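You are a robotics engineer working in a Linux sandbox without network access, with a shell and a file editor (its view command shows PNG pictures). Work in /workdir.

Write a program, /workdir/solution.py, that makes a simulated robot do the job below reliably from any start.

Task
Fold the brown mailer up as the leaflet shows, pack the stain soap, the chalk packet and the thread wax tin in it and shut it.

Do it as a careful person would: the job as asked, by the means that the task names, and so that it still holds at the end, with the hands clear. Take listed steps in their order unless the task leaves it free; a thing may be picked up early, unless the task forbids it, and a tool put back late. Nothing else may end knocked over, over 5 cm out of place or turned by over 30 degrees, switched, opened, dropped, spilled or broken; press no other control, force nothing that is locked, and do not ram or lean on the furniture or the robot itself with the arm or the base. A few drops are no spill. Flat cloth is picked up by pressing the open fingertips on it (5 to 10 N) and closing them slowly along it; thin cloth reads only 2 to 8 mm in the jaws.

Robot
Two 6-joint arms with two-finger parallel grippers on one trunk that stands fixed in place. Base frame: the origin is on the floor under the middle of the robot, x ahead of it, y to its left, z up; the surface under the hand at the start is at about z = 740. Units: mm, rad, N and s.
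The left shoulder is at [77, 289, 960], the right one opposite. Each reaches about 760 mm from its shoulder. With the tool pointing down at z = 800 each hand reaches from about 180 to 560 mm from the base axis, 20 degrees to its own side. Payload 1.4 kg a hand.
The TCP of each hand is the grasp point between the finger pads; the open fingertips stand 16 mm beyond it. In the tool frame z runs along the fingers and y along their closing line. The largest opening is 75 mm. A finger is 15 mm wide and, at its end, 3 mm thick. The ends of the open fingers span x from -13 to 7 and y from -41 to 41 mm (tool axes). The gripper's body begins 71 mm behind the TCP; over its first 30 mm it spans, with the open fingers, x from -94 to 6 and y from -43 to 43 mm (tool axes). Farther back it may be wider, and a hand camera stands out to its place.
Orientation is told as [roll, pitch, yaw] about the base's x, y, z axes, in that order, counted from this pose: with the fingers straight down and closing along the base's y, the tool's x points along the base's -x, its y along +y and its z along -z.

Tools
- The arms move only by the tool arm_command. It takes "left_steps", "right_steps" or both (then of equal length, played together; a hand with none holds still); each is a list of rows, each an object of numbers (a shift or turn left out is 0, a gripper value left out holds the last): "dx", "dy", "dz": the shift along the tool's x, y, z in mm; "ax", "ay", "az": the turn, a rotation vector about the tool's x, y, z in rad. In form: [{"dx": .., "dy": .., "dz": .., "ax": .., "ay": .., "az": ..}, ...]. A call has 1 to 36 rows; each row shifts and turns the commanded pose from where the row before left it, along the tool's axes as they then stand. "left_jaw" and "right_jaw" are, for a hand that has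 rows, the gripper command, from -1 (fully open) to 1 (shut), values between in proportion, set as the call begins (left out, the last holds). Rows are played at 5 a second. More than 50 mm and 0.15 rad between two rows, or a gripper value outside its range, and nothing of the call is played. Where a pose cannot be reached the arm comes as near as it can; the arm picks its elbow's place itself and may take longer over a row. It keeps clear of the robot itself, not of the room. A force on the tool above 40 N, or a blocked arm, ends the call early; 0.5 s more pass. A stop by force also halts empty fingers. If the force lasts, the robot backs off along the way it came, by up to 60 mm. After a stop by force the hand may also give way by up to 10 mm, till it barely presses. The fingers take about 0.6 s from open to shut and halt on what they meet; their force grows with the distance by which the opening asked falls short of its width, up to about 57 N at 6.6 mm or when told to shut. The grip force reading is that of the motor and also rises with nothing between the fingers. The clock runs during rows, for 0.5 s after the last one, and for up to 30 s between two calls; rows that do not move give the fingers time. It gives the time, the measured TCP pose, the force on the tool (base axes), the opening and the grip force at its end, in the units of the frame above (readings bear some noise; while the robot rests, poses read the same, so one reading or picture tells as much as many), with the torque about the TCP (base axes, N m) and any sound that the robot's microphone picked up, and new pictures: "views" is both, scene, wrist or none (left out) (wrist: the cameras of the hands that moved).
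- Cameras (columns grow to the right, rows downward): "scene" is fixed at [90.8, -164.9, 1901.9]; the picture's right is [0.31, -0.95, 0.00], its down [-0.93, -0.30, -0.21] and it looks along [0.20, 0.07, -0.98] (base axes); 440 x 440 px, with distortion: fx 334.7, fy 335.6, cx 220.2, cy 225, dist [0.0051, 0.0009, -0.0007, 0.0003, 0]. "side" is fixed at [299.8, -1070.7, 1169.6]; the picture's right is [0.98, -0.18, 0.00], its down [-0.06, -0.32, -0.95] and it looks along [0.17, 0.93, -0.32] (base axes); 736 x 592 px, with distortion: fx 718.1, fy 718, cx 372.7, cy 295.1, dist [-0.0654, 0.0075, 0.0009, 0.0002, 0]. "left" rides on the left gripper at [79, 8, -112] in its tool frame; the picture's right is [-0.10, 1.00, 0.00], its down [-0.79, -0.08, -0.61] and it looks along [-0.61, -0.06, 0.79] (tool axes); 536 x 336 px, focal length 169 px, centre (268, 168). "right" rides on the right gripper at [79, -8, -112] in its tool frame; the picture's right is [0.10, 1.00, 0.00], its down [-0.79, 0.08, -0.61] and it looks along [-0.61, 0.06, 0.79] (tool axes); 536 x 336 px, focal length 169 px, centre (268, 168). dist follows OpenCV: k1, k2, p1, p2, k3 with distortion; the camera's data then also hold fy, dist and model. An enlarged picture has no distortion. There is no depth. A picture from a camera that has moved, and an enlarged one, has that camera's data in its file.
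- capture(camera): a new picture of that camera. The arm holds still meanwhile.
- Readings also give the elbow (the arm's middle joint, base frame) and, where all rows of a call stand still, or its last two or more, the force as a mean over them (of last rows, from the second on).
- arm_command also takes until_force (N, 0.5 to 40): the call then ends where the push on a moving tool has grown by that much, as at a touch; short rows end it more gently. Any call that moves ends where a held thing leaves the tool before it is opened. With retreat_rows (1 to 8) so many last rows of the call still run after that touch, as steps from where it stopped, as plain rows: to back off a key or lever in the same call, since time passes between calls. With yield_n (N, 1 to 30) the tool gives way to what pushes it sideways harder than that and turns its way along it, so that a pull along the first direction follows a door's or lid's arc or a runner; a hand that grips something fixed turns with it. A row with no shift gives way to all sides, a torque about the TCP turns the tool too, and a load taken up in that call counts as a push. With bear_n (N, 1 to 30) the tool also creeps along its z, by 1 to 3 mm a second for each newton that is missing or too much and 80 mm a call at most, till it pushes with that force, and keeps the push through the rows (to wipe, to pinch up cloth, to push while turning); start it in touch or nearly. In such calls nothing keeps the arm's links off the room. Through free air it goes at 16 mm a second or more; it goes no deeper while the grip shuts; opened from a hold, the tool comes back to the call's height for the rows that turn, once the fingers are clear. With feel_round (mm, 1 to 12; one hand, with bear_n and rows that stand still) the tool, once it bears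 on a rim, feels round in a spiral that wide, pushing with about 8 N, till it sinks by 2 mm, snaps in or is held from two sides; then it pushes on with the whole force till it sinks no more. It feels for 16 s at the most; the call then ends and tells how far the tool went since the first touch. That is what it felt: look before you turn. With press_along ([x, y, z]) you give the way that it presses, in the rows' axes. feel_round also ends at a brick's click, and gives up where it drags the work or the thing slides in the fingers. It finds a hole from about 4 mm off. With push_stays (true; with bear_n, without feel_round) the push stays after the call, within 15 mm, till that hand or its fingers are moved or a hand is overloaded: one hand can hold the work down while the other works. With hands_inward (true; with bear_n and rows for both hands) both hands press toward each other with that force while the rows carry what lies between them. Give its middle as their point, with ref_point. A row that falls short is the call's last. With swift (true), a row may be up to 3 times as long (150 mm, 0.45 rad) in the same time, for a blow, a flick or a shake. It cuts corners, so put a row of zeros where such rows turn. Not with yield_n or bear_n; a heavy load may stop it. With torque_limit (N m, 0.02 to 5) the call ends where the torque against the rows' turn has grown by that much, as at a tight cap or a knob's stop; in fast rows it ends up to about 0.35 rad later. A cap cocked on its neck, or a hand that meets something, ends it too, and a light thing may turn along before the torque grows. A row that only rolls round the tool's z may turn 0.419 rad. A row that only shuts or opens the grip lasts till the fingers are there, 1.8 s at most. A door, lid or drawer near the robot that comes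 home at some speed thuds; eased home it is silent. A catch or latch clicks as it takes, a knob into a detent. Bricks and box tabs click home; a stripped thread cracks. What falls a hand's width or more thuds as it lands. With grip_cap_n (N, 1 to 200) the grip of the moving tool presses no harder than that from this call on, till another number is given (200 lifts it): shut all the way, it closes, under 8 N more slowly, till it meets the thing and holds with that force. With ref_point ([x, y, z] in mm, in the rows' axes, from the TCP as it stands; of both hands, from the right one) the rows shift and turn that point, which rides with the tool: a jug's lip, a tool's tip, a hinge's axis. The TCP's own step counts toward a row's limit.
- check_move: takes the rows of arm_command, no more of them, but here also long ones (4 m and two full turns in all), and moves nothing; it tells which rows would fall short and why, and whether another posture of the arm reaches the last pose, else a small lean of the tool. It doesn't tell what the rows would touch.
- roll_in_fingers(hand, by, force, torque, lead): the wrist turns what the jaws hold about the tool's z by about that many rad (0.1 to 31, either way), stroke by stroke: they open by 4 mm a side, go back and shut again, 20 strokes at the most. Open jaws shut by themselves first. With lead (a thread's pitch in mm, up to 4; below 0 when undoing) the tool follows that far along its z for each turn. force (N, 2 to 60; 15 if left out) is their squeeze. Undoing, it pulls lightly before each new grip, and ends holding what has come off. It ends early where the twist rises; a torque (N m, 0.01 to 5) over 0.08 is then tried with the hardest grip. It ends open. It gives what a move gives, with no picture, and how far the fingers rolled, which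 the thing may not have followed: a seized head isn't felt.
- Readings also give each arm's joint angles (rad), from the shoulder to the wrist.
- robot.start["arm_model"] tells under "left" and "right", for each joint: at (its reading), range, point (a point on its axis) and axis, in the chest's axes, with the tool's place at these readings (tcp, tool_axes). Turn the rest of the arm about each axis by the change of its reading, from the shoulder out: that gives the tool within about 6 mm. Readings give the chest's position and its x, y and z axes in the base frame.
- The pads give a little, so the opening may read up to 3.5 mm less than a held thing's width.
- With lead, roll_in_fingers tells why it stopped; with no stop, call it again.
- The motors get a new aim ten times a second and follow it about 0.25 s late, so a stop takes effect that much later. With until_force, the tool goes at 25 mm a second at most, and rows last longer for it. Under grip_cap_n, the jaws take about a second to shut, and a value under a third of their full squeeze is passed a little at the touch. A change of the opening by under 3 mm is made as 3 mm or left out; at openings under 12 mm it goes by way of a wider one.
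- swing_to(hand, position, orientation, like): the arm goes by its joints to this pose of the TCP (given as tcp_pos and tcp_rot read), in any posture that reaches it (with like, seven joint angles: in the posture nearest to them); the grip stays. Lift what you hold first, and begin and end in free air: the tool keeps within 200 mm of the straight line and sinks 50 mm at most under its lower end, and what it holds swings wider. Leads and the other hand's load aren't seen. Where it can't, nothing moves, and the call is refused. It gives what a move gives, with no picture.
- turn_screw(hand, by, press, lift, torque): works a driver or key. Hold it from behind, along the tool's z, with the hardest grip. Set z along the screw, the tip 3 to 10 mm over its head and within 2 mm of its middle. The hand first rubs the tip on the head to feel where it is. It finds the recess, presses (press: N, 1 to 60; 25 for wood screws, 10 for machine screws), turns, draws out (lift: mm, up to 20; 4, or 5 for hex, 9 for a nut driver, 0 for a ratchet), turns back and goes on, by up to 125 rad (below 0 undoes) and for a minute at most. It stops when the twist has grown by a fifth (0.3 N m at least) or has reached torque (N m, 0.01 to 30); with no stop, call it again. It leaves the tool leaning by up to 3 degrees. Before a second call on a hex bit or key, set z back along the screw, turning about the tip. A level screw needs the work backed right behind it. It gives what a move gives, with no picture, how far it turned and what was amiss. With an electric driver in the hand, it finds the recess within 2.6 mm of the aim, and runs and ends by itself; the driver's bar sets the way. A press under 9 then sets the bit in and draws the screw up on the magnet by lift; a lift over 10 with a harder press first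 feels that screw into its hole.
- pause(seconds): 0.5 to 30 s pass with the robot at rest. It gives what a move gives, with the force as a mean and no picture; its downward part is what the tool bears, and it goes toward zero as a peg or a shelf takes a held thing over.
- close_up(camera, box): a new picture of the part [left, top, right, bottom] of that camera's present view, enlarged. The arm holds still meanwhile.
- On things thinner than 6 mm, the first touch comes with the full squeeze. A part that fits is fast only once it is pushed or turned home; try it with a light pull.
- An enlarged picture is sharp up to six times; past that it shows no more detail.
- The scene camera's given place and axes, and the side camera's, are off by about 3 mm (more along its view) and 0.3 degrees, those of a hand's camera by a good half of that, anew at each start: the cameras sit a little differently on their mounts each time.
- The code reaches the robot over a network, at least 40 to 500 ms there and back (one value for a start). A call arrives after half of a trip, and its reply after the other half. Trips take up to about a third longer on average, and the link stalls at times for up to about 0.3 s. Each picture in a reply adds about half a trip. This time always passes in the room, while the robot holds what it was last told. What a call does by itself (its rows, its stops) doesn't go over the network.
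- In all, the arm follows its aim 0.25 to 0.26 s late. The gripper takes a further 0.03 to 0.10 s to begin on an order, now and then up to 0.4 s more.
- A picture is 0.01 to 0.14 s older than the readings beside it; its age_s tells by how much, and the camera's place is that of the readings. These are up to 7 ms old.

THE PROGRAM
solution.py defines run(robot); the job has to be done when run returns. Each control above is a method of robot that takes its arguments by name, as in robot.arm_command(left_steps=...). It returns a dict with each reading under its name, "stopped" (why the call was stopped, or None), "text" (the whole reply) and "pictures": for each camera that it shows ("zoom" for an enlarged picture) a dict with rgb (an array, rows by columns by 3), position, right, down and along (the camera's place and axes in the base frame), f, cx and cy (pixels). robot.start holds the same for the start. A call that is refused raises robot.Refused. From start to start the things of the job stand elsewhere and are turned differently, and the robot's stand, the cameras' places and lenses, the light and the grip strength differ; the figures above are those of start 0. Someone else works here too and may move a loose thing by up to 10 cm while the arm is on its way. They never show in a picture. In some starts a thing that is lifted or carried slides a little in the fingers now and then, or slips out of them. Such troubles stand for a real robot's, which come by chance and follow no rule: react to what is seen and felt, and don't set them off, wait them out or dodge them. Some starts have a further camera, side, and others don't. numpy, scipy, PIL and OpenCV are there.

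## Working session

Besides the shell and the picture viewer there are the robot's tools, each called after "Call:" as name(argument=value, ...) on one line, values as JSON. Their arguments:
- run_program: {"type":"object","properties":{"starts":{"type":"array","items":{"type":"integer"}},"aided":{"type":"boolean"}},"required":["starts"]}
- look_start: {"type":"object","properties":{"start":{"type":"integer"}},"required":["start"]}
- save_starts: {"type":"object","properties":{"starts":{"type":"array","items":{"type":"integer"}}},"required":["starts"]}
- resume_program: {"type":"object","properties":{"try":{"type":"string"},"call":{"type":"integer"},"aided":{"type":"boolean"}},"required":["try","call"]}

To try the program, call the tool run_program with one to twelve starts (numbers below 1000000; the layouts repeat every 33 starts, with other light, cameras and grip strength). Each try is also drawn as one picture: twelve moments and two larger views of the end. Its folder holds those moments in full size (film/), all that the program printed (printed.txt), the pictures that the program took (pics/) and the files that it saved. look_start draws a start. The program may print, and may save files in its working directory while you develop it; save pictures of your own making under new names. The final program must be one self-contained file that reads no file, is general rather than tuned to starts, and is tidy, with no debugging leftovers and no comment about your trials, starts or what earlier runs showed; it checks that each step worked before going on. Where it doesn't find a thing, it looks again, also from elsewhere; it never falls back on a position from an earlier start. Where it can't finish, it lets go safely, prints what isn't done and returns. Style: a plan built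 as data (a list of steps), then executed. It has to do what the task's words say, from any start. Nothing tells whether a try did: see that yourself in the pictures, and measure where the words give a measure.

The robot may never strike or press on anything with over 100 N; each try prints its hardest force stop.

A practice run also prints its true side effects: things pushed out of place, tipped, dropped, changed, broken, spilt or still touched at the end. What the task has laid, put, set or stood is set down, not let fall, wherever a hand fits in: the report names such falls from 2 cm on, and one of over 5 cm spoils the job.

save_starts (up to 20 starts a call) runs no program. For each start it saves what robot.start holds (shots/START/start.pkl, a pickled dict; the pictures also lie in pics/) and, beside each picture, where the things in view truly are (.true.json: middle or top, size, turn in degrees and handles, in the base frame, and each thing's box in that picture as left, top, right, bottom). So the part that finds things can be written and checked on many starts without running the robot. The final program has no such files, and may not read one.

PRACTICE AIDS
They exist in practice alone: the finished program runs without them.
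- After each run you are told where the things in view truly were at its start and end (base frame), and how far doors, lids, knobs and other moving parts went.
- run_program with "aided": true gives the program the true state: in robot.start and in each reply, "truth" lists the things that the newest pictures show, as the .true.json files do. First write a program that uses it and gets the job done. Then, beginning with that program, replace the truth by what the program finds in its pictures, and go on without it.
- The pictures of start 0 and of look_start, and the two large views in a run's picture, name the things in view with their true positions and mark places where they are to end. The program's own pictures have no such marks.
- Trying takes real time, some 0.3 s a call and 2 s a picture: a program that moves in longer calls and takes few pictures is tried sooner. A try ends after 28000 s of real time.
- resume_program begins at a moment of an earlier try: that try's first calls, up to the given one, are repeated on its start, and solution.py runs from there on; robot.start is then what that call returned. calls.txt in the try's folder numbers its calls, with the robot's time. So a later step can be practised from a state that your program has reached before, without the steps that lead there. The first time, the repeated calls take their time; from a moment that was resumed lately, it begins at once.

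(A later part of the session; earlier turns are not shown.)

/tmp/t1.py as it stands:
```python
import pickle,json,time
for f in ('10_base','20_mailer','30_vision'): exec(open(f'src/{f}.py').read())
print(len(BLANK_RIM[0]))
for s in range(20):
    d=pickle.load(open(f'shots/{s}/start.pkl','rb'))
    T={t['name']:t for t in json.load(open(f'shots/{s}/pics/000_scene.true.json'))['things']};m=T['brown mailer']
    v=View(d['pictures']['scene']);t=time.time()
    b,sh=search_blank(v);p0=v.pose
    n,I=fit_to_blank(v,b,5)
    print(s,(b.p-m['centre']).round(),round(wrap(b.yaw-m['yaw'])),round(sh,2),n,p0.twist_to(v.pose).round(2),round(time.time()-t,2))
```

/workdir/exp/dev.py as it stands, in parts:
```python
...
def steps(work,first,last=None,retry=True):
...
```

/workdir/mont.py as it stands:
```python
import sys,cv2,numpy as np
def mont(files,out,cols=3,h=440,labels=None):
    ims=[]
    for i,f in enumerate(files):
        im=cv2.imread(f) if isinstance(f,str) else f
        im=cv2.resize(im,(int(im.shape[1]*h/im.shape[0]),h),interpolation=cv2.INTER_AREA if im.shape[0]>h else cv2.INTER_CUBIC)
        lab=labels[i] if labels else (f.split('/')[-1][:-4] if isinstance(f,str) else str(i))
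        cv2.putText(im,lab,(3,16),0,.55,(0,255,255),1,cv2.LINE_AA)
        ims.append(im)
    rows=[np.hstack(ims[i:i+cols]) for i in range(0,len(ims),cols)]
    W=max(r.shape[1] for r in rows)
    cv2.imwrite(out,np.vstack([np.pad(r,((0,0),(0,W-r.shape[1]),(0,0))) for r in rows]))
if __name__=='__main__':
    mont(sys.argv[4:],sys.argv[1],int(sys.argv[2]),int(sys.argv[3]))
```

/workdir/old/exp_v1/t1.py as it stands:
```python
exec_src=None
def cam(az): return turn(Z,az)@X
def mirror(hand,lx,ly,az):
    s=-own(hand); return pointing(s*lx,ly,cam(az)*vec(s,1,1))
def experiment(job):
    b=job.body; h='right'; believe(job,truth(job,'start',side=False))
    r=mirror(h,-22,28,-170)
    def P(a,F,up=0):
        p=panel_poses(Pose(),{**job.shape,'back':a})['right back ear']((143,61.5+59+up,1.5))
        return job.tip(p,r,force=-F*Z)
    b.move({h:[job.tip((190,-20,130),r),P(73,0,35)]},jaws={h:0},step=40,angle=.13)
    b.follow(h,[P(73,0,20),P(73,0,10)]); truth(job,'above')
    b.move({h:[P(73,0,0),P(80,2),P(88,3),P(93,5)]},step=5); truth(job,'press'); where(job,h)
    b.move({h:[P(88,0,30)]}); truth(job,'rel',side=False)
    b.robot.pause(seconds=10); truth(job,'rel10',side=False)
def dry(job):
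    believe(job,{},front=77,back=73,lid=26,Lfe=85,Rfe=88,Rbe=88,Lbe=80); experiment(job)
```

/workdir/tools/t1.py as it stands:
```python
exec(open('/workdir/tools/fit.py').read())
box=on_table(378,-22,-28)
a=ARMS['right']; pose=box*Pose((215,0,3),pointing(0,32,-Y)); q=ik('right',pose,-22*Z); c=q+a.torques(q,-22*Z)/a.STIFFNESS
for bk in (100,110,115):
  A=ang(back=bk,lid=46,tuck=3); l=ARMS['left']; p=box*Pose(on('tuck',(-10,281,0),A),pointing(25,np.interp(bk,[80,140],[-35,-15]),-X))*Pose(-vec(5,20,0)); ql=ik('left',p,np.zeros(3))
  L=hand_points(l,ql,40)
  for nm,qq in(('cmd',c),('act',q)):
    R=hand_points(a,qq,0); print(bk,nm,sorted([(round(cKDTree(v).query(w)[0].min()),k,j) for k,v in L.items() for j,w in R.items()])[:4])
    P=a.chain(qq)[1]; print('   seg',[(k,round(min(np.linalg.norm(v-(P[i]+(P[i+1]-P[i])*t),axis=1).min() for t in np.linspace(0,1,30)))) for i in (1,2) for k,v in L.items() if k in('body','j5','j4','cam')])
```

View /workdir/v/a.png

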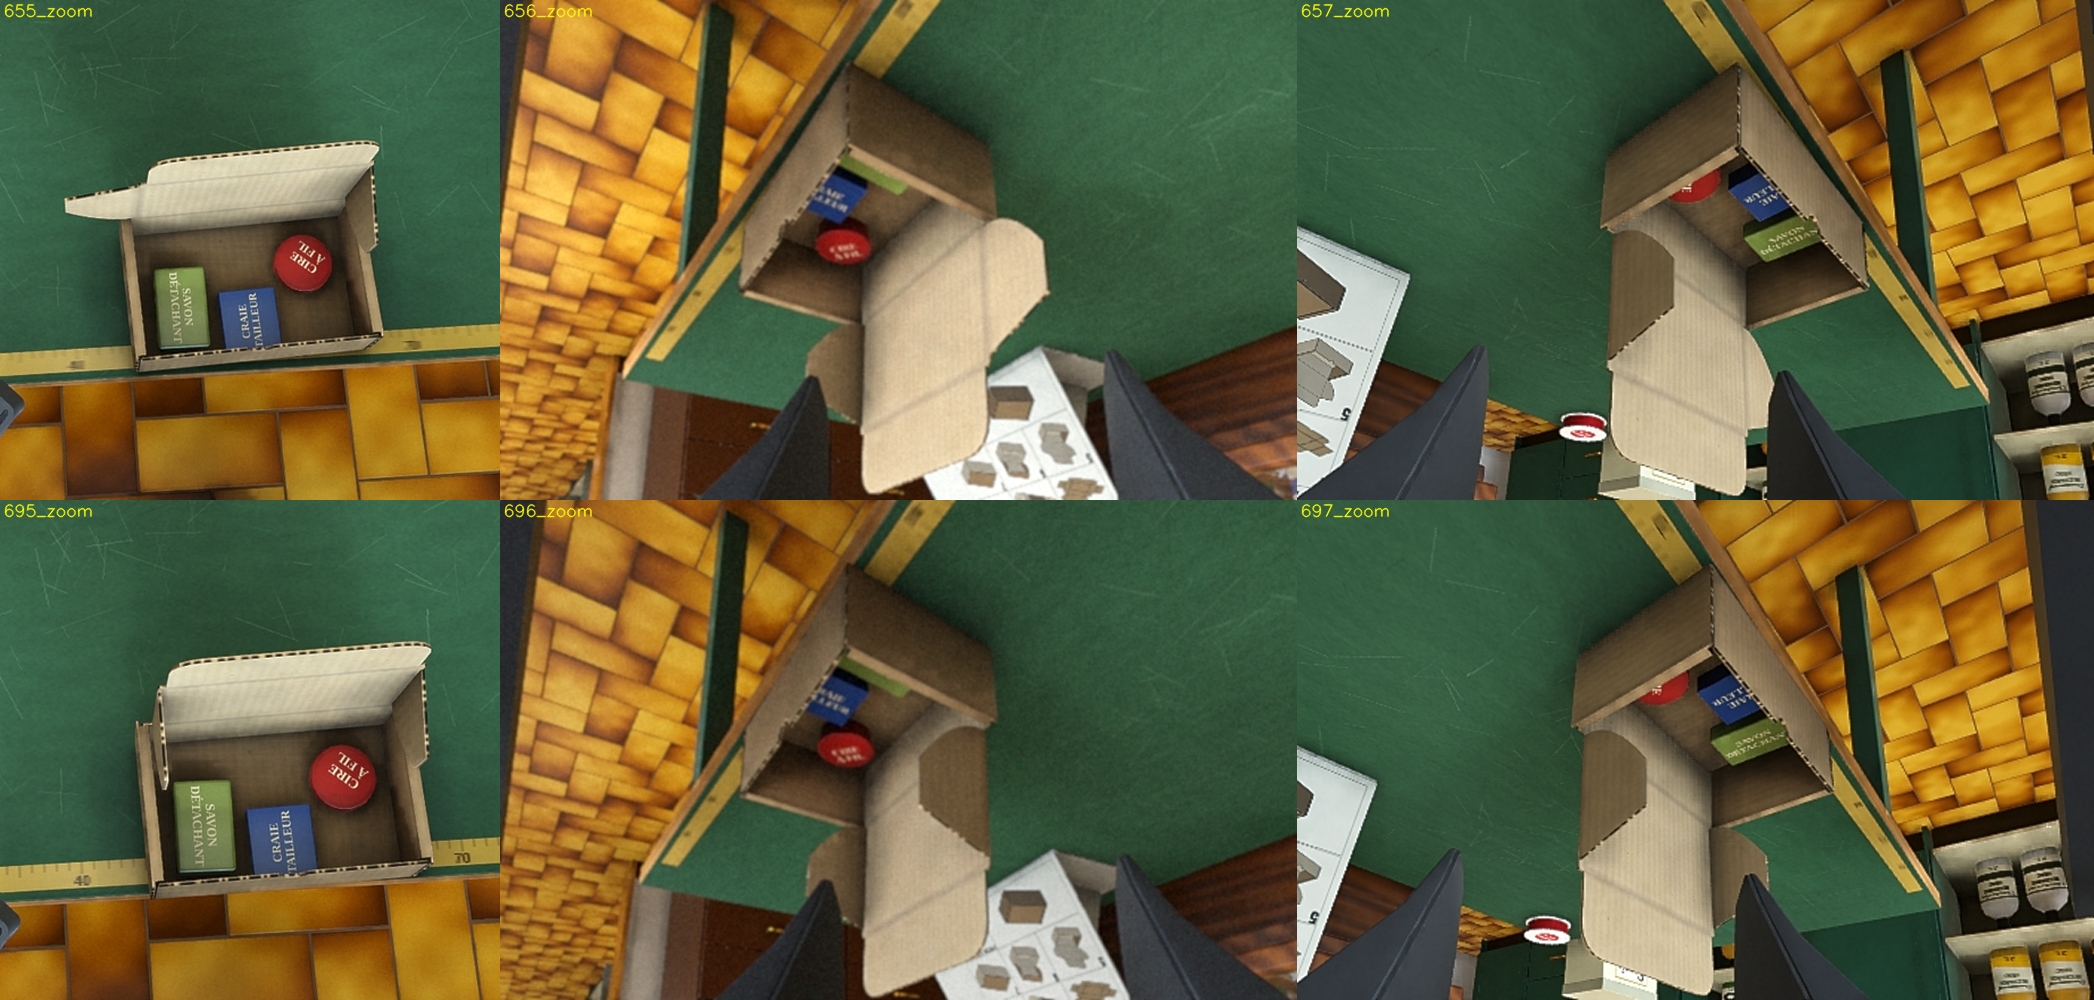

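```bash
cd /workdir && P=runs/145_start149/pics; python3 mont.py v/a.png 3 500 $P/540_zoom.png $P/576_zoom.png $P/571_left.png $P/615_zoom.png $P/616_zoom.png $P/617_zoom.png; cat src/25_items.py src/50_job.py
```

```text
# ---------------------------------------------------------------- the things to pack
# A thing's frame lies under its middle with x along its length. Colours are ranges of the log ratios of red and
# of blue to green. It is set down at `spot` in the mailer's frame, by a hand that leans and rolls clear of the walls.

Item = namedtuple("Item", "name length width height red blue spot lean roll")

SOAP = Item("stain soap", 72, 46, 18, (-0.34, 0.0), (-1.0, -0.33), (-55, 4), 30, 18)
CHALK = Item("chalk packet", 56, 50, 17, (-1.5, -0.2), (0.22, 1.5), (3, -12), 21, 0)
TIN = Item("thread wax tin", 52, 52, 17, (0.55, 2.5), (-0.5, 0.3), (57, 24), 38, -20)
ITEMS = (SOAP, CHALK, TIN)


def gap_to(item, pose, points):
    """How far points lie outside a thing's footprint."""
    d = np.abs(pose.inverse()(points)[..., :2])
    if item.length == item.width:
        return np.linalg.norm(d, axis=-1) - item.width / 2
    d = d - vec(item.length, item.width) / 2
    return np.linalg.norm(np.maximum(d, 0), axis=-1) + np.minimum(d.max(-1), 0)


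# ---------------------------------------------------------------- ways to hold the hands

def facing(yaw, lean=0, towards=0):
    """A tool orientation: fingers down and turned by yaw, then leant so that the tips lead towards an azimuth."""
    return turn(turn(Z, towards) @ -Y, lean) @ turn(Z, yaw) @ DOWN


def pointing(lean_x, lean_y, camera):
    """A tool orientation whose tips lead by these angles along x and y, with the hand's camera towards a direction."""
    z = unit((np.tan(np.radians(lean_x)), np.tan(np.radians(lean_y)), -1))
    y = unit(np.cross(z, camera))
    return np.c_[np.cross(y, z), y, z]


def side(hand):
    """The sign of the mailer's x on a hand's side, once the mailer faces the robot."""
    return 1 if hand == "right" else -1


def other(hand):
    return HANDS[hand == "left"]


def leaning(hand, outward, backward, camera=-90):
    """`pointing` as the right hand would, with the camera towards an azimuth; the left hand's is the mirror image."""
    return pointing(side(hand) * outward, backward, turn(Z, camera) @ X * (side(hand), 1, 1))


def from_shoulder(hand, points):
    return np.asarray(points)[..., :2] - (60, -300 * side(hand))


def natural(hand, point):
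    """The most upright pose in which a hand easily reaches a point."""
    out = from_shoulder(hand, point)
    return Pose(point, facing(azimuth(out), max(0, (np.linalg.norm(out) - 385) / 6.3), azimuth(out)))


def along(value, table):
    """Interpolates the row of a table whose first column has this value."""
    table = np.array(table, float)
    return [np.interp(value, table[:, 0], column) for column in table.T[1:]]


# ---------------------------------------------------------------- where the mailer goes

MIDDLE = vec(0, 55, 0)


def _press_spots():
    polygons = [np.array(p[3], np.float32) for p in PANELS.values()]
    return np.array([(x, y, CARD) for x in range(-225, 226, 15) for y in range(-112, 300, 15)
                     if max(cv2.pointPolygonTest(g, (x, y), True) for g in polygons) > 8
                     and np.linalg.norm(BLANK_RIM[0] - (x, y, CARD), axis=1).min() > 28])


PRESS_SPOTS = _press_spots()


def slide_path(start, goal, turning):
    """Poses of the blank while it turns about its middle and that middle goes straight."""
    a, b = start(MIDDLE), goal(MIDDLE)
    n = int(max(abs(turning) / 4, np.linalg.norm(b - a) / 10)) + 1
    return [on_table(*(a + (b - a) * t)[:2], start.yaw + turning * t) * Pose(-MIDDLE) for t in np.arange(n + 1) / n]


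def crowding(table, poses):
    """A cost that grows as the flat blank comes near other things."""
    rims = np.array([pose(BLANK_RIM[0][::4]) for pose in poses])
    return (np.maximum(0, 40 - table.room(rims).min(1)) ** 2).sum()


def raising_place(table):
    """Where the front and back walls are raised: askew, so that each hand reaches one, and clear of the robot's beam."""
    return min((on_table(415, y, -30) for y in range(-20, 81, 10)), key=lambda place: place.p[1] + crowding(table, [place]))


def working_place(table):
    """Where the mailer stands for the rest of the job: square in front of the robot."""
    return on_table(np.interp(table.low[0], (150, 200, 310, 350), (375, 395, 395, 425)), 0, -90)


def plan_slide(table, start, goal):
    """The blank's best path from start to goal, straight or by way of a place with room to turn."""
    short = wrap(goal.yaw - start.yaw)
    paths = []
    for turning in [short] + [short - 360 * np.sign(short)] * int(abs(short) > 100):
        paths.append(slide_path(start, goal, turning))
        for x, y, share in product(range(0, 81, 40), range(-40, 121, 40), (0, 0.5)):
            via = on_table(max(350, table.low[0] + 110) + x, y, start.yaw + share * turning) * Pose(-MIDDLE)
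            paths.append(slide_path(start, via, share * turning) + slide_path(via, goal, (1 - share) * turning)[1:])
    return min(paths, key=lambda path: crowding(table, path) + 30 * len(path))


# ---------------------------------------------------------------- the job

def sight_pose(hand, x, y, z, yaw, lean, towards):
    """A pose given for the left hand; the right hand's is the mirror image."""
    s = -side(hand)
    return Pose((x, s * y, z), facing(s * yaw, lean, s * towards))


WATCH = (280, 250, 1040, -45, 35, -45)
ASIDE = (180, 520, 970, 30, 5, 30)


class Work:
    """What is known of the scene, and the moves that all steps share. Points are in the mailer's frame."""

    def __init__(self, robot):
        self.body = Body(robot)
        self.arms = self.body.arms
        self.box, self.table = None, None
        self.shape = dict.fromkeys(PANELS, 0)
        self.places, self.retakes, self.laden, self.latched = {}, {}, set(), set()

    def park(self, sight=WATCH, hands=HANDS):
        poses = {h: sight_pose(h, *sight) for h in hands}
        ways = {h: [Waypoint(pose)] for h, pose in poses.items() if np.linalg.norm(self.arms[h].goal.p - pose.p) > 15}
        if ways:
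            self.body.travel(ways, jaws=dict.fromkeys(ways, 75))
            for hand in hands:
                self.body.anchor(hand)

    def around(self, margin, flat=()):
        """Points that enclose the mailer, also if some of its creases should be flat."""
        points = [corners(name, pose, 0) for shape in (self.shape, {**self.shape, **dict.fromkeys(flat, 0)})
                  for name, pose in panel_poses(self.box, shape).items()]
        return (np.concatenate(points)[:, None] + cuboid((-margin, -margin, 0), (margin, margin, 0))).reshape(-1, 3)

    def look(self, *creases):
        """Find the mailer and measure these creases, and those of its walls and lid that may have given way."""
        watched = [name for name in (("lid",) if self.latched else ("floor", "front", "back", "lid")) if self.shape[name]]
        watched += [name for name in PANELS if "ear" in name and PANELS[name][0] in watched]
        locked = [f"{hand} {name}" for hand in self.latched for name in ("top", "inner", "front ear", "back ear")]
        for hand in self.latched:
            self.shape.update(dict.fromkeys((*locked, f"{hand} outer", "front", "back"), 90), floor=0)
        loose = [name for name in PANELS if name in (*creases, *watched) and name not in locked]
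        expected = self.box
        for sight, margin in ((WATCH, 45), (WATCH, 100), (ASIDE, 200)):
            self.park(sight)
            self.views = [self.body.view("scene", self.around(margin, creases))]
            found, share = search_mailer(self.views[0], self.box, self.shape, 44, margin + 90)
            if share > 0.2:
                moved, self.box = np.linalg.norm(found.p - self.box.p), found
                if moved < margin:
                    break
        else:
            raise Failed("the mailer is not to be seen")
        self.box = fit_mailer(self.views[0], self.box, self.shape, loose)
        if loose:
            self.park()
            self.views += [self.body.view(hand, self.around(25, creases)) for hand in HANDS]
            guesses = [self.box, expected] if apart(self.box, expected) > 3 else [self.box]
            self.box, self.shape = fit_shape(self.views, guesses, self.shape, loose)

    def tip(self, point, r, finger=(0, 0, 0), force=(0, 0, 0)):
        """The waypoint that puts a point of the fingers at a point with a force."""
        pose, force = self.box * Pose(point, r) * Pose(-np.asarray(finger)), self.box.r @ force
        return Waypoint(pose, force, np.cross(pose.r @ finger, force))

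    def panel(self, name, angles={}):
        return panel_poses(Pose(), {**self.shape, **angles})[name]

    def against(self, name, spot, angles, r, finger=(0, 0, 0), across=0, inward=0):
        """The waypoint that pushes a spot of a panel's outer face, across the panel and towards its crease."""
        pose = self.panel(name, angles)
        point = pose(spot)
        point[2] = max(point[2], 0)
        return self.tip(point, r, finger, pose.r @ (across * Z + inward * np.cross(PANELS[name][2], Z)))

    def where(self, hand, finger=(0, 0, 0)):
        return self.box.inverse()(self.arms[hand].pose()(finger))

    def hold(self, hand, point, r, force=20):
        """Press a flat panel on the table with shut fingertips, partly along them to spare the wrist."""
        point = vec(*point, CARD)
        self.body.travel({hand: [self.tip(point - 90 * r[:, 2] + 30 * Z, r)]}, jaws={hand: 0})
        self.body.move({hand: [self.tip(point + 20 * Z, r), self.tip(point + 4 * Z, r),
                               self.tip(point, r, force=force * unit(r[:, 2] * (0.4, 0.4, 0) - Z))]}, step=15)

    def pinch(self, hand, panel, **options):
        self.body.grip(hand, 0, **options)
        if not 0.8 < self.arms[hand].width < 6:
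            raise Failed(f"the {panel} is not between the fingers")

    def on_front(self, hand, angle, force=0, back=0):
        """The waypoint at which the fingers stand astride the front wall and press it on the table."""
        r = leaning(hand, -24, 90 - angle, 0)
        return self.tip(self.panel("front", {"front": angle})((58 * side(hand), -104, 1.5)) - back * r[:, 2], r, force=-force * Z)

    def pinch_front(self, hand, force):
        """Take the front wall between the fingers, set it upright and press the mailer on the table by it."""
        gate = self.on_front(hand, 87).shifted(self.box.r @ (120 * side(hand), -15, 110))
        self.body.travel({hand: [gate, self.on_front(hand, 87, back=70)]}, jaws={hand: 44})
        self.body.follow(hand, [self.on_front(hand, 87, back=back) for back in (40, 15, 0)])
        self.pinch(hand, "front wall")
        self.body.move({hand: [self.on_front(hand, 87, force)]})
        self.shape["front"] = 87

    def hold_side(self, hand, y=0):
        """Press the mailer on the table by the top of a side wall, clear of the lid's way."""
        s, r, top = side(hand), leaning(hand, -36, 5), vec(100.5 * side(hand), y, 72)
        self.body.travel({hand: [self.tip((220 * s, y / 2 - 30, 170), r), self.tip(top + (25 * s, 0, 45), r)]}, jaws={hand: 0})
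        for _ in range(3):
            self.body.follow(hand, [self.tip(top + height * Z, r) for height in (25, 14, 6)])
            self.body.move({hand: [self.tip(top, r), self.tip(top, r, force=(-2.5 * s, 0, -18))]}, 5, rest=2)
            slip = self.where(hand) - top
            if slip[2] > -9:
                return
            self.withdraw(hand, 30)
            top[0] -= 4 * np.sign(slip[0])
        raise Failed(f"the {hand} hand slips off the side wall")

    def withdraw(self, hand, by=90, opening=None):
        """Take the load off, open the fingers if told to, and draw back along them; or upwards, if the robot is in the way."""
        arm = self.arms[hand]
        rest, way = Waypoint(arm.goal), -by * arm.goal.r[:, 2]
        if berth(arm.nominal(arm.aim).shifted(way + 12 * Z)) < 15:
            way = by * Z
        if opening:
            self.body.move({hand: [rest]}, step=5)
            self.body.grip(hand, opening, grip_cap_n=200)
        self.body.move({hand: [rest, rest.shifted(12 * Z), rest.shifted(12 * Z + way)]}, rest=2)

    def let_go(self):
        """After a trouble: set down what is carried, take the load off both hands, free the fingers and draw them back."""
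        for hand in sorted(HANDS, key=lambda h: np.linalg.norm(self.arms[h].push[:3])):
            arm = self.arms[hand]
            if arm.goal.p[2] < TABLE + 200:
                try:
                    if hand in self.laden:
                        self.laden.discard(hand)
                        down = Pose((*arm.goal.p[:2], TABLE + GRASP_HEIGHT), arm.goal.r)
                        self.body.move({hand: [Waypoint(down, -3 * Z)]}, 6, rest=2)
                        arm.goal = arm.pose()
                    self.withdraw(hand, 70, min(75, arm.width + 25) if 0.8 < arm.width else None)
                except (Failed, self.body.robot.Refused) as trouble:
                    print(f"The {hand} hand does not draw back freely: {trouble}.")

    def catch(self, hand, edge, inward, r, finger):
        """Set a fingertip on the table outside a flat panel's edge and slide it in; whether it met the edge."""
        edge = vec(*edge, 0)
        for gap in (5, 8, 11):
            start = edge - gap * inward
            self.body.move({hand: [self.tip(start + 25 * Z, r, finger), self.tip(start + 8 * Z, r, finger)]}, step=15)
            self.body.move({hand: [self.tip(start, r, finger), self.tip(start, r, finger, -4 * Z)]}, step=3)
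            landed = self.where(hand, finger)
            goal = landed + inward * ((edge - landed) @ inward)
            self.body.move({hand: [self.tip(landed, r, finger, 1.5 * inward - 4 * Z),
                                   self.tip(goal, r, finger, 3 * inward - 4 * Z),
                                   self.tip(goal, r, finger, 5 * inward - 4 * Z)]}, step=2, rest=1)
            caught = self.where(hand, finger)
            if (edge - landed) @ inward > -1 and (caught - edge) @ inward < 6 and caught[2] - landed[2] < 2:
                return True
            self.body.move({hand: [self.tip(caught - 12 * inward + 3 * Z, r, finger)]})
        return False


# ---- getting ready

SIGHTS = [(330, 200, 900, 0, 10, -30), (360, 120, 830, -70, 10, -60), (300, 90, 850, -120, 25, -90),
          (400, 60, 820, 20, 35, 0), (380, 0, 830, -40, 35, -100), (280, 60, 820, 40, 5, 0),
          (380, 180, 810, -20, 25, -120)]
CLOSE_SIGHTS = [(400, 150, 800, -10, 45, -85), (400, 20, 810, 80, 25, -40), (440, 90, 830, -90, 30, -30),
                (360, 60, 800, -25, 45, -35), WATCH]


def survey(work):
    """Find the blank and the table, and correct the overhead camera's pose by the blank."""
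    work.park(ASIDE)
    whole = work.body.view("scene")
    rough, share = search_mailer(whole, on_table(450, 0, 0), work.shape, 180, 300)
    if share < 0.5:
        raise Failed("the blank is not in the picture")
    view = work.body.view("scene", rough(cuboid((-270, -150, 0), (270, 330, 0))))
    given = view.pose = work.body.lenses["scene"].pose
    fit_to_blank(view, rough, 12)
    seen = given * view.pose.inverse() * rough
    middle = seen(MIDDLE)
    middle = given.p + (middle - given.p) * (TABLE - given.p[2]) / (middle[2] - given.p[2])
    work.box = on_table(*middle[:2], seen.yaw) * Pose(-MIDDLE)
    view.pose = given
    fit_to_blank(view, work.box, 5, (4, 0.005))
    whole.pose = work.body.overhead = view.pose
    work.table = Table(whole, work.box)
    found = {item: work.table.search(whole, item) for item in ITEMS}
    work.places = {item: pose for item, pose in found.items() if pose}


def calibrate(work, hand, sights):
    """Learn where a hand truly is from its camera's pictures of the flat blank."""
    arm, before = work.arms[hand], work.box
    known, errors = list(arm.sightings), arm.errors
    for pose in [sight_pose(hand, *sight) for sight in sights]:
        if arm.slack(pose) < 5:
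            continue
        work.body.travel({hand: [Waypoint(pose)]}, rest=2)
        view = work.body.view(hand)
        agree, information = fit_to_blank(view, work.box, 25 if len(arm.sightings) < 3 else 12)
        if agree > 50:
            arm.learn(view.pose, information)
    work.look()
    if apart(work.box, before) > 5:
        arm.sightings, arm.errors = known, errors
        raise Failed("the blank moved while it served as the reference")
    if len(arm.sightings) < 3:
        raise Failed(f"the {hand} hand's camera does not see the blank")


def slide_stroke(work, path):
    """Press on the flat blank with both hands and take it as far along a path as they reach."""
    tracks = np.array([pose(PRESS_SPOTS) for pose in path])
    room = {}
    for h in HANDS:
        out = np.linalg.norm(from_shoulder(h, tracks), axis=-1)
        room[h] = np.minimum.reduce([590 - out, out - 250, tracks[..., 0] - max(work.table.low[0] + 25, 300),
                                     150 - np.linalg.norm(tracks - tracks[0], axis=-1)])
    spans = np.linalg.norm(PRESS_SPOTS[:, None] - PRESS_SPOTS, axis=-1) - 200
    across = tracks[:, :, None, 1] - tracks[:, None, :, 1] - 180
    margin = np.minimum(np.minimum(room["left"][:, :, None], room["right"][:, None]), np.minimum(spans, across))
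    margin = np.minimum.accumulate(margin)
    last = int((margin.max((1, 2)) >= 0).sum()) - 1
    if last < 1:
        raise Failed("the blank is out of reach")
    ways = {h: tracks[:last + 1, i] for h, i in zip(HANDS, np.unravel_index(margin[last].argmax(), spans.shape))}

    def at(hand, point, height=0, force=(0, 0, 0)):
        return Waypoint(natural(hand, point).shifted(height * Z), force)

    work.body.travel({h: [at(h, w[0], 60)] for h, w in ways.items()}, jaws=dict.fromkeys(HANDS, 0))
    work.body.move({h: [at(h, w[0], 10), at(h, w[0], 0, -10 * Z)] for h, w in ways.items()}, step=12)
    work.body.move({h: [at(h, p, 0, 5 * unit(d) - 10 * Z) for p, d in zip(w, np.gradient(w, axis=0))]
                    for h, w in ways.items()}, step=40)
    work.body.move({h: [at(h, w[-1], 0, -8 * Z), at(h, w[-1], 5), at(h, w[-1], 60)] for h, w in ways.items()})
    work.box = path[last]


def slide_blank(work):
    goal = raising_place(work.table)
    for _ in range(12):
        if close_to(work.box, goal, 12, 3.5):
            return
        slide_stroke(work, plan_slide(work.table, work.box, goal))
        work.look()
    raise Failed("the blank does not slide into place")
```

View /workdir/v/a.png

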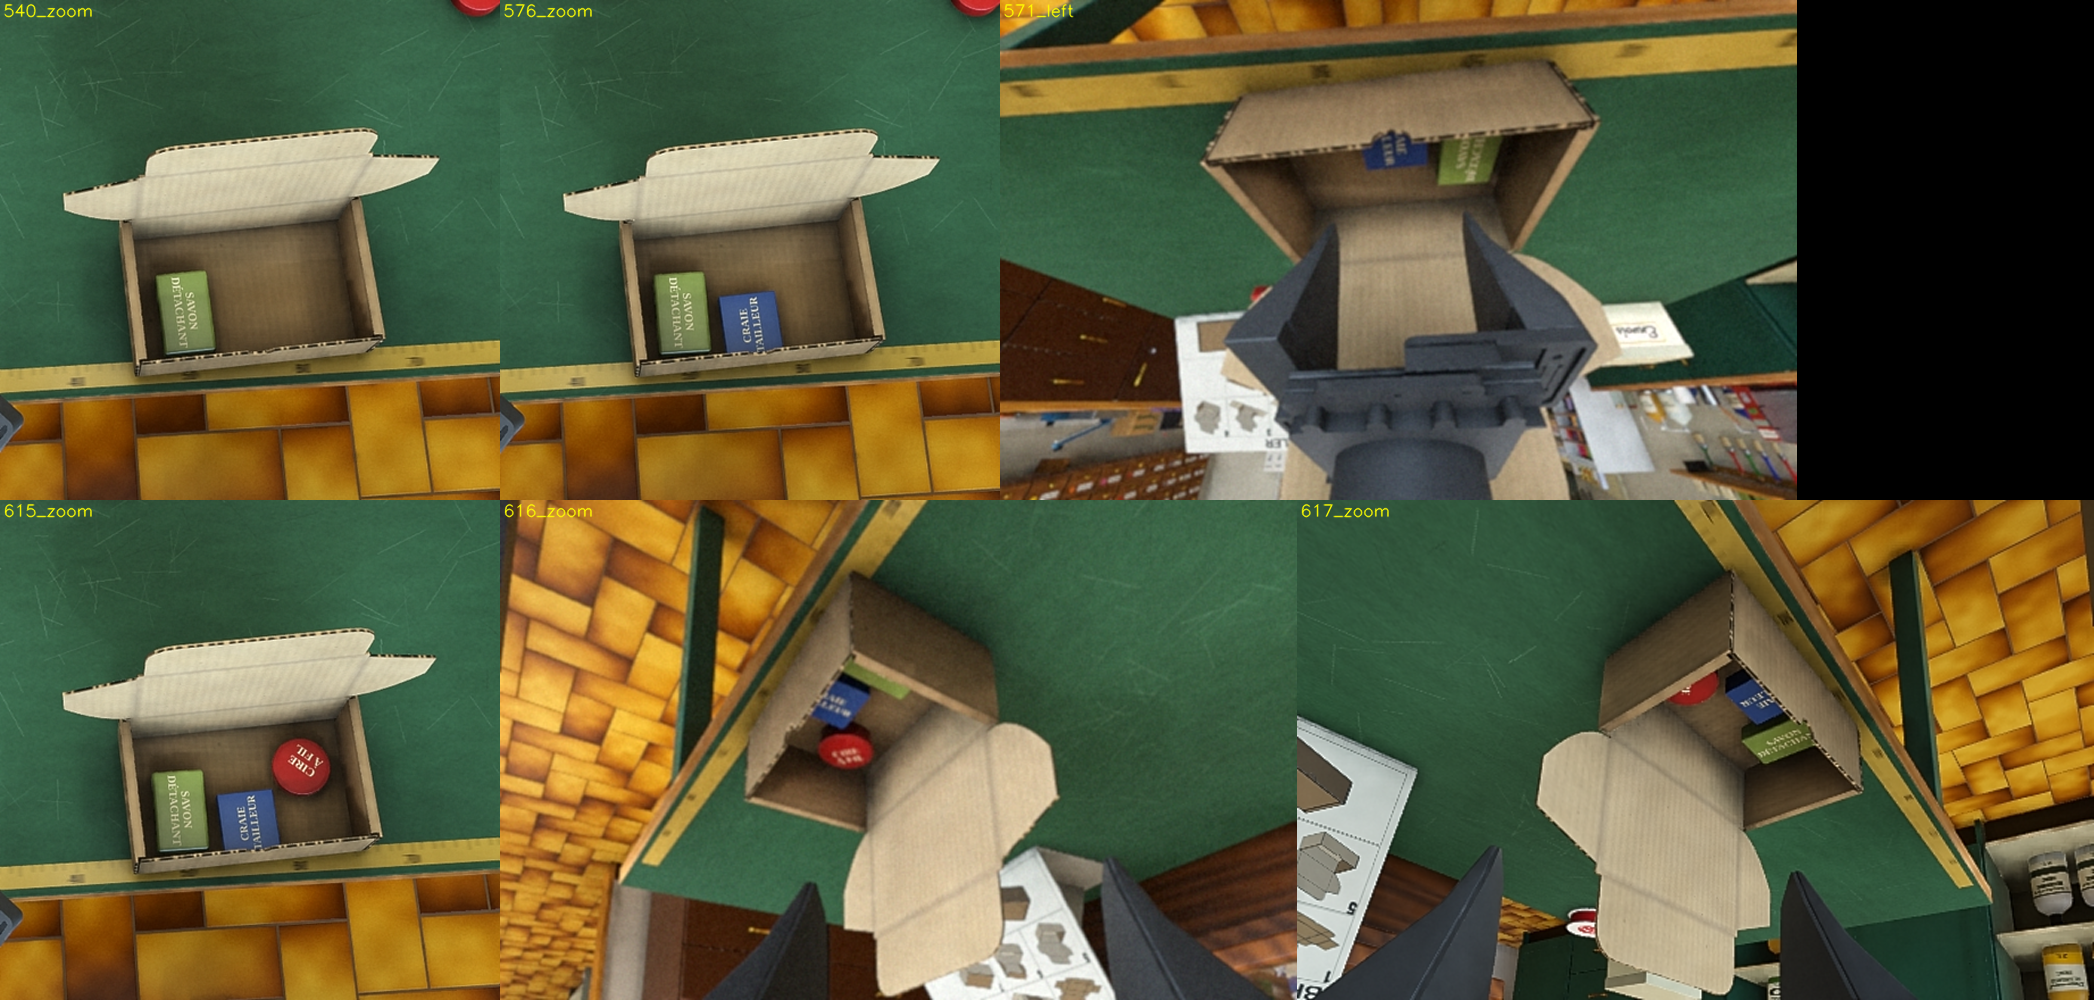

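```bash
cd /workdir && cat build.py; ls exp; cat exp/all.py; cat exp/t1.py; cat dev*.py 2>/dev/null | head -150; ls
```

```text
#!/usr/bin/env python3
"""build.py EXPERIMENT [CHECKPOINT.pkl ...]: assemble a development solution.py; build.py final: the program itself"""
import sys,glob,base64,zlib,pickle,os
src=''.join(open(f).read() for f in sorted(glob.glob('src/[1-9]*.py')))
states=[]
for path in sys.argv[2:]:
    if '/' not in path: run,step=path.split(':'); path=f'runs/{run}/ck_{step}.pkl'
    raw=open(path,'rb').read(); n=pickle.loads(raw)[0]
    t=[float(l.split()[1]) for l in open(os.path.dirname(path)+'/calls.txt') if l.split()[0]==str(n)][0]
    states.append((t,base64.b64encode(zlib.compress(raw)).decode()))
    print('try',path.split('/')[-2],'call',n,'time',t)
out=src if sys.argv[1]=='final' else src+open('exp/dev.py').read()+f'\nSTATES={states!r}\nSOURCE={src!r}\n'+open(f'exp/{sys.argv[1]}.py').read()
compile(out,'solution.py','exec'); open('solution.py','w').write(out)
all.py
dev.py
fed.py
t1.py
t2.py
t3.py
t4.py
trac.py
def experiment(work,nxt):
    global TRACE,HOLDS
    HOLDS=True
    TRACE=lambda f,l,n: 1 if f in ('curl_flap','roll_side','squeeze','catch','press','hold_side','fold_ear') else 0
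    steps(work,nxt)
def experiment(work,nxt):
    global TRACE
    TRACE=lambda f,l,n: 4 if f in('press','seat_tabs','stand_back_wall','squeeze') or f=='roll_side' and l>line('if hand not in work.latched:') else 0
    steps(work,nxt,nxt)
build.py
dry.py
drys.sh
exp
last.sh
lg.sh
mont.py
old
pics
runs
shots
sl.sh
sm.sh
solution.py
src
start0
tools
v
```

```bash
cd /workdir && cat exp/dev.py; cat lg.sh sl.sh sm.sh
```

```text
# ---- development harness
import pickle, base64, zlib, traceback, time as _time
np.set_printoptions(precision=1, suppress=True, linewidth=220)
_SNAP=[0]; TAG=['']
def log(*a):
    open('log.txt','a').write(' '.join(f'{x:.1f}' if isinstance(x,(float,np.floating)) else str(x) for x in a)+'\n')
class Counted:
    def __init__(s,robot,n=0): s._r=robot; s.n=n; s.start=robot.start; s.Refused=robot.Refused; s.last=robot.start; s.pic=robot.start; s.T={}
    def __getattr__(s,name):
        f=getattr(s._r,name)
        def g(**kw):
            if name=='pause' and HOLDS: where(WORK[0],*HANDS); truth(WORK[0],'hold',side=False)
            r=f(**kw); s.n+=1; s.last=r
            if 'time' in r: s.lastmove=r
            if r.get('pictures'): s.pic=r; s.T.update(things(r))
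            extra=[f'{k}: {v}' for k,v in r.items() if not any(w in k for w in ('stops so far','tcp','force','torque','grip_','joint','elbow','chest','time','text','stopped','truth','pictures','taken'))]
            if r.get('stopped'): extra.append(r['stopped'])
            if extra and name!='check_move': log('   note',s.n,extra)
            return r
        return g
SHORT=lambda n:n.replace("brown mailer ","").replace('left ','L').replace('right ','R').replace(' wall','').replace('wall ','').replace('lid wing','wing').replace('front ear','fe').replace('back ear','be').replace(' flap','')
ORDER='floor front back Lfe Rfe Lbe Rbe Louter Ltop Linner Router Rtop Rinner lid Lwing Rwing tuck'.split()
LONG={SHORT(n):n for n in PANELS}
def angles_of(T):
    A={SHORT(n):t['now'] for n,t in T.items() if 'now' in t}
    m=T.get('brown mailer')
    if m: A['floor']=m['tilt']
    if m and m['tilt']<3:
        P={SHORT(n):t for n,t in T.items()}; frame=on_table(*m['centre'][:2],m['yaw'])
        for wall,k in (('back',1),('front',-1)):
            for e,sx in (('L',-1),('R',1)):
                n=e+wall[0]+'e'
                if wall not in A and n in P:
                    c=frame.inverse()(P[n]['centre']); G=np.arange(0,170,2.)
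                    A[wall]=G[np.argmin([np.linalg.norm((panel_poses(Pose(),{wall:g,LONG[n]:A[n]})[LONG[n]]((sx*128.7,k*96.6,1.5))-c)[1:]) for g in G])]
    return A
def snap(tag,rgb):
    cv2.imwrite(f's{_SNAP[0]:03d}_{tag.replace(" ","_")}.jpg',rgb[:,:,::-1]); _SNAP[0]+=1
def report(work,tag,T):
    A=angles_of(T); m=T.get('brown mailer'); out=''
    if m:
        out='box %.0f %.0f %.0f tilt %d'%(*m['centre'][:2],m['yaw'],m['tilt'])
        if work.box: out+=' err %.1f %.1f %.1f'%(*((work.box*work.panel('floor')).p[:2]-m['centre'][:2]),wrap(work.box.yaw-m['yaw']))
    items=[]
    for it in ITEMS:
        if it.name in T and work.box and np.abs(work.box.inverse()(T[it.name]['centre'])[:2]).max()<130:
            t=T[it.name]; fr=on_table(*m['centre'][:2],m['yaw']) if m else work.box
            items.append('%s(%.0f %.0f %.0f y%.0f t%d)'%(it.name.split()[-1],*fr.inverse()(t['centre']),wrap(t['yaw']-fr.yaw),t['tilt']))
    log(f'[{work.body.robot.n}] {tag}:',' '.join(f'{k}={A[k]:.0f}'+(f'({work.shape[LONG[k]]:.0f})' if abs(A[k]-work.shape[LONG[k]])>3.5 else '') for k in ORDER if k in A and (abs(A[k])>1.5 or work.shape[LONG[k]])),'|',out,*items)
    return A
def things(r): return {t['name']:t for t in r.get('truth',[])}
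def side_picture(work,tag,point=None,size=460):
    b=work.body
    if 'side' not in work.sidecam: return {}
    v=View(work.sidecam['side']);m=work.box((0,20,70)) if point is None else point;u=v.project(m);k=size/2*v.focal[0]/v.pose.inverse()(m)[2]
    H,W=v.rgb.shape[:2];k=min(k,H/1.6-1);u=np.clip(u,[k,k*.8],[W-k,H-k*.8])
    r=b.robot.close_up(camera='side',box=[int(u[0]-k),int(u[1]-k*.8),int(u[0]+k),int(u[1]+k*.8)])
    snap(tag,r['pictures']['zoom']['rgb']); return things(r)
def truth(work,tag='',side=True,scene=True):
    T={}
    if scene or 'side' not in work.sidecam: v=work.body.view('scene',work.box(cuboid((-230,-120,0),(230,200,0)))); T=things(work.body.robot.pic); snap(tag,v.rgb)
    if side: T.update(side_picture(work,tag))
    return report(work,tag,T)
def keep(work,tag,views,T,before=None):
    pickle.dump(dict(tag=tag,views=[dict(png=cv2.imencode('.png',v.rgb)[1],focal=v.focal,centre=v.centre,dist=v.dist,p=v.pose.p,r=v.pose.r) for v in views],before=before,box=work.box and (work.box.p,work.box.yaw),shape=dict(work.shape),truth=T,angles={LONG[k]:v for k,v in angles_of(T).items()}),open(f'look_{work.body.robot.n:04d}.pkl','wb'))
def where(work,*hands,tag=''):
    for h in hands:
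        a=work.arms[h];p=a.pose()
        log('   ',tag,h[0],'tip',work.box.inverse()(p.p),'miss',work.box.r.T@(p.p-a.goal.p),'read',-work.box.r.T@a.force,'felt','w',a.width)
_look=Work.look
def strip(views,h=330): return np.hstack([cv2.resize(v.rgb,(v.rgb.shape[1]*h//v.rgb.shape[0],h),interpolation=cv2.INTER_AREA) for v in views])
def look(self,*loose,**k):
    r=self.body.robot; r.T={}; before=(self.box.p,self.box.yaw,dict(self.shape),loose); self.views=[]
    try: return _look(self,*loose,**k)
    finally:
        if self.views:
            T=r.T; snap(TAG[0],strip(self.views))
            if SIDE and self.shape['front']: T.update(side_picture(self,TAG[0]))
            keep(self,TAG[0],self.views,T,before); A=report(self,TAG[0],T)
            if FEED: self.shape.update({LONG[k]:v for k,v in A.items() if LONG[k] in loose})
Work.look=look
FEED=False
_find=find_item
def find_item(view,item,*a,**k):
    p=_find(view,item,*a,**k); r=WORK[0].body.robot; t=things(r.pic).get(item.name); cam=list(r.pic['pictures'])[0]
    log(f'    [{r.n}] {cam} {item.name}:',None if p is None else '%.0f %.0f %.0f'%(*p.p[:2],p.yaw),'' if not t else 'true %.0f %.0f %.0f y%.0f t%d'%(*t['centre'],t['yaw'],t['tilt']))
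    if cam in HANDS: keep(WORK[0],'wrist '+item.name,[view],things(r.pic))
    return p
WORK=[None]
def enc(o):
    if isinstance(o,Item): return ('@item',o.name)
    if isinstance(o,Counted): return None
    if isinstance(o,list) and o and isinstance(o[0],View): return []
    if isinstance(o,TableMap): return ('@obj','TableMap',dict(cell=o.cell,low=o.low))
    if isinstance(o,(Work,Body,Arm,Pose,View,Table)): return ('@obj',type(o).__name__,enc(o.__dict__))
    if isinstance(o,dict): return {enc(k):enc(v) for k,v in o.items()}
    if isinstance(o,(list,tuple)): return type(o)(enc(v) for v in o)
    if isinstance(o,np.ndarray) and o.ndim==3 and o.size>1e5: return ('@zeros',o.shape,str(o.dtype))
    if isinstance(o,np.ndarray) and o.size>5e4: return ('@half',np.minimum(o,255).astype(np.uint8))
    return o
def dec(o):
    if isinstance(o,tuple) and o and isinstance(o[0],str) and o[0][:1]=='@':
        if o[0]=='@obj': c=globals()[o[1]];x=c.__new__(c);x.__dict__.update(dec(o[2]));return x
        if o[0]=='@zeros': return np.zeros(o[1],o[2])
        if o[0]=='@half': return o[1].astype(float)
        if o[0]=='@item': return next(i for i in ITEMS if i.name==o[1])
    if isinstance(o,dict): return {dec(k):dec(v) for k,v in o.items()}
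    if isinstance(o,(list,tuple)): return type(o)(dec(v) for v in o)
    return o
def checkpoint(work,name,nxt):
    pickle.dump((work.body.robot.n,nxt,enc(work)),open(f'ck_{name}.pkl','wb'))
def short_name(entry): return entry[1].__name__+''.join('_'+(a.name.split()[-1] if isinstance(a,Item) else a[0] if isinstance(a,str) else str(len(a))) for a in entry[2])
def steps(work,first,last=None,retry=True):
    names=[short_name(e) for e in PLAN]
    a=names.index(first) if first else 0; b=names.index(last)+1 if last else len(PLAN)
    for i in range(a,b):
        TAG[0]=names[i]
        if getattr(work,'again',0): work.again=False; amiss(work,PLAN[i])
        checkpoint(work,names[i],names[i])
        if retry:
            if not attempt(work,PLAN[i]): log('GAVE UP at',names[i]); return False
        else: PLAN[i][1](work,*PLAN[i][2])
    checkpoint(work,names[b] if b<len(PLAN) else 'end',names[b] if b<len(PLAN) else None)
    log('END calls',work.body.robot.n); return True
_let_go=Work.let_go
def let_go(self):
    log(f'[{self.body.robot.n}] TROUBLE in',TAG[0],':',traceback.format_exc().strip().split('\n')[-1],'@',[f'{f.name}:{f.lineno}' for f in traceback.extract_tb(sys.exc_info()[2])][1:])
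    if self.box: where(self,*HANDS); truth(self,'trouble')
    COUNT[TAG[0]]=COUNT.get(TAG[0],0)+1
    if STOP is True or isinstance(STOP,str) and TAG[0].startswith(STOP) or STOP and STOP==COUNT[TAG[0]]: raise SystemExit
    _let_go(self)
    self.again=True; checkpoint(self,f'{TAG[0]}_{COUNT[TAG[0]]}',TAG[0]); self.again=False
COUNT={}
Work.let_go=let_go
import sys
HOLDS=False; SIDE=False; STOP=False
def run(robot):
    nxt=None
    if STATES:
        t,STATE=min(STATES,key=lambda s:abs(s[0]-robot.start['time'])); assert abs(t-robot.start['time'])<1.5,(t,robot.start['time'])
        n,nxt,e=pickle.loads(zlib.decompress(base64.b64decode(STATE))); work=dec(e); work.body.robot=Counted(robot,n); work.arms=work.body.arms
        work.body.__dict__.setdefault('clicks',0); work.__dict__.setdefault('retakes',{}); work.__dict__.setdefault('laden',set()); work.__dict__.setdefault('latched',{h for h in HANDS if work.shape[h+' outer']>80})
    else:
        work=Work(Counted(robot)); work.sidecam={k:v for k,v in robot.start['pictures'].items() if k=='side'}
    WORK[0]=work
    try: experiment(work,nxt)
    except SystemExit: pass
    except Exception:
        log(traceback.format_exc())
        if work.box: where(work,*HANDS); truth(work,'crash')
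TRACE=None; LOC={}
_play=Body.play
def play(self,commands,*a,**k):
    _play(self,commands,*a,**k)
    w=WORK[0]; f=sys._getframe(1)
    while f.f_code.co_name in ('play','play2','drive','move','follow','travel','grip'): f=f.f_back
    if TRACE and w.box and sys._getframe(1).f_code.co_name!='play':
        LOC.clear(); LOC.update(f.f_locals)
        mode=TRACE(f.f_code.co_name,f.f_lineno,self.robot.n)
        if mode: where(w,*commands,tag=f'{self.robot.n} {f.f_code.co_name}:{f.f_lineno}')
        if mode and mode>1: truth(w,f'{f.f_code.co_name}{f.f_lineno}',side=mode>2,scene=mode!=3)
        if mode==5:
            for h in commands: snap('wrist',self.view(h).rgb)
Body.play=play
def line(text,nth=0):
    return [i+1 for i,l in enumerate(SOURCE.split('\n')) if text in l][nth]
#!/bin/bash
# lg.sh [run]: the newest log, shortened
cd /workdir; R=${1:-$(ls -dt runs/*/ | head -1)}; echo $R; sed -E -e 's/\| box/|/' -e 's/tilt 0 //' -e 's/ felt.*w / w /' -e 's/the commanded pose is now the measured one//' -e 's/ [LR][fb]e=(89|9[01])( |\([0-9]*\) )/ /g;s/ [LR][fb]e=(89|9[01]) / /g' -e 's/ [LR](outer|top|inner)=(8[6-9]|9[0-4])(\([0-9]*\))?//g' -e "${TIPS:-/^ *[0-9]* [a-z_]*:[0-9]* [lr] tip /d}" -e '/stopped in row [0-9]* \(.* hand\): the held thing left the tool; .\]/{/heard/!d}' ${NOITEM:+-e 's/ soap\(.*//'} $R/log.txt | cut -c1-${W:-190} | tail -${N:-100}
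#!/bin/bash
cd /workdir; R=${1:-$(ls -dt runs/*/ | head -1)}; W=400 N=${N:-100} TIPS='/^ZZZ/d' ./lg.sh $R | sed -E 's/(front|back|[LR][a-z]+)=[0-9()]+ //g; s/<run_path>.Failed: //' | grep -v "zoom\|: None" | cut -c1-${W:-190}
#!/bin/bash
# sm.sh PREFIX : troubles and last state of each try of a run
cd /workdir; for R in runs/${1:-$(ls -t runs | head -1 | cut -c1-3)}_*/; do echo "== $R $(grep -c . $R/log.txt) lines; $(tail -1 $R/printed.txt | cut -c1-60)"; N=999 ./lg.sh $R | grep -E "TROUBLE|GAVE|Error|END|force" | sed -e 's/<run_path>.Failed: //' | cut -c1-170; NOITEM=1 N=400 ./lg.sh $R | grep -E "^\[" | tail -1; done
```

```bash
cd /workdir && cp solution.py old/final_145.py && rm -rf old/src_145 && cp -r src old/src_145 && cat > exp/t2.py <<'E'
def experiment(work,nxt):
    global TRACE
    TRACE=lambda f,l,n: 2 if f in ('shut_lid',) else 1 if f in ('hold_side','fold_tuck') else 0
    steps(work,nxt)
E
python3 build.py t2
```

```text
(no output)
```

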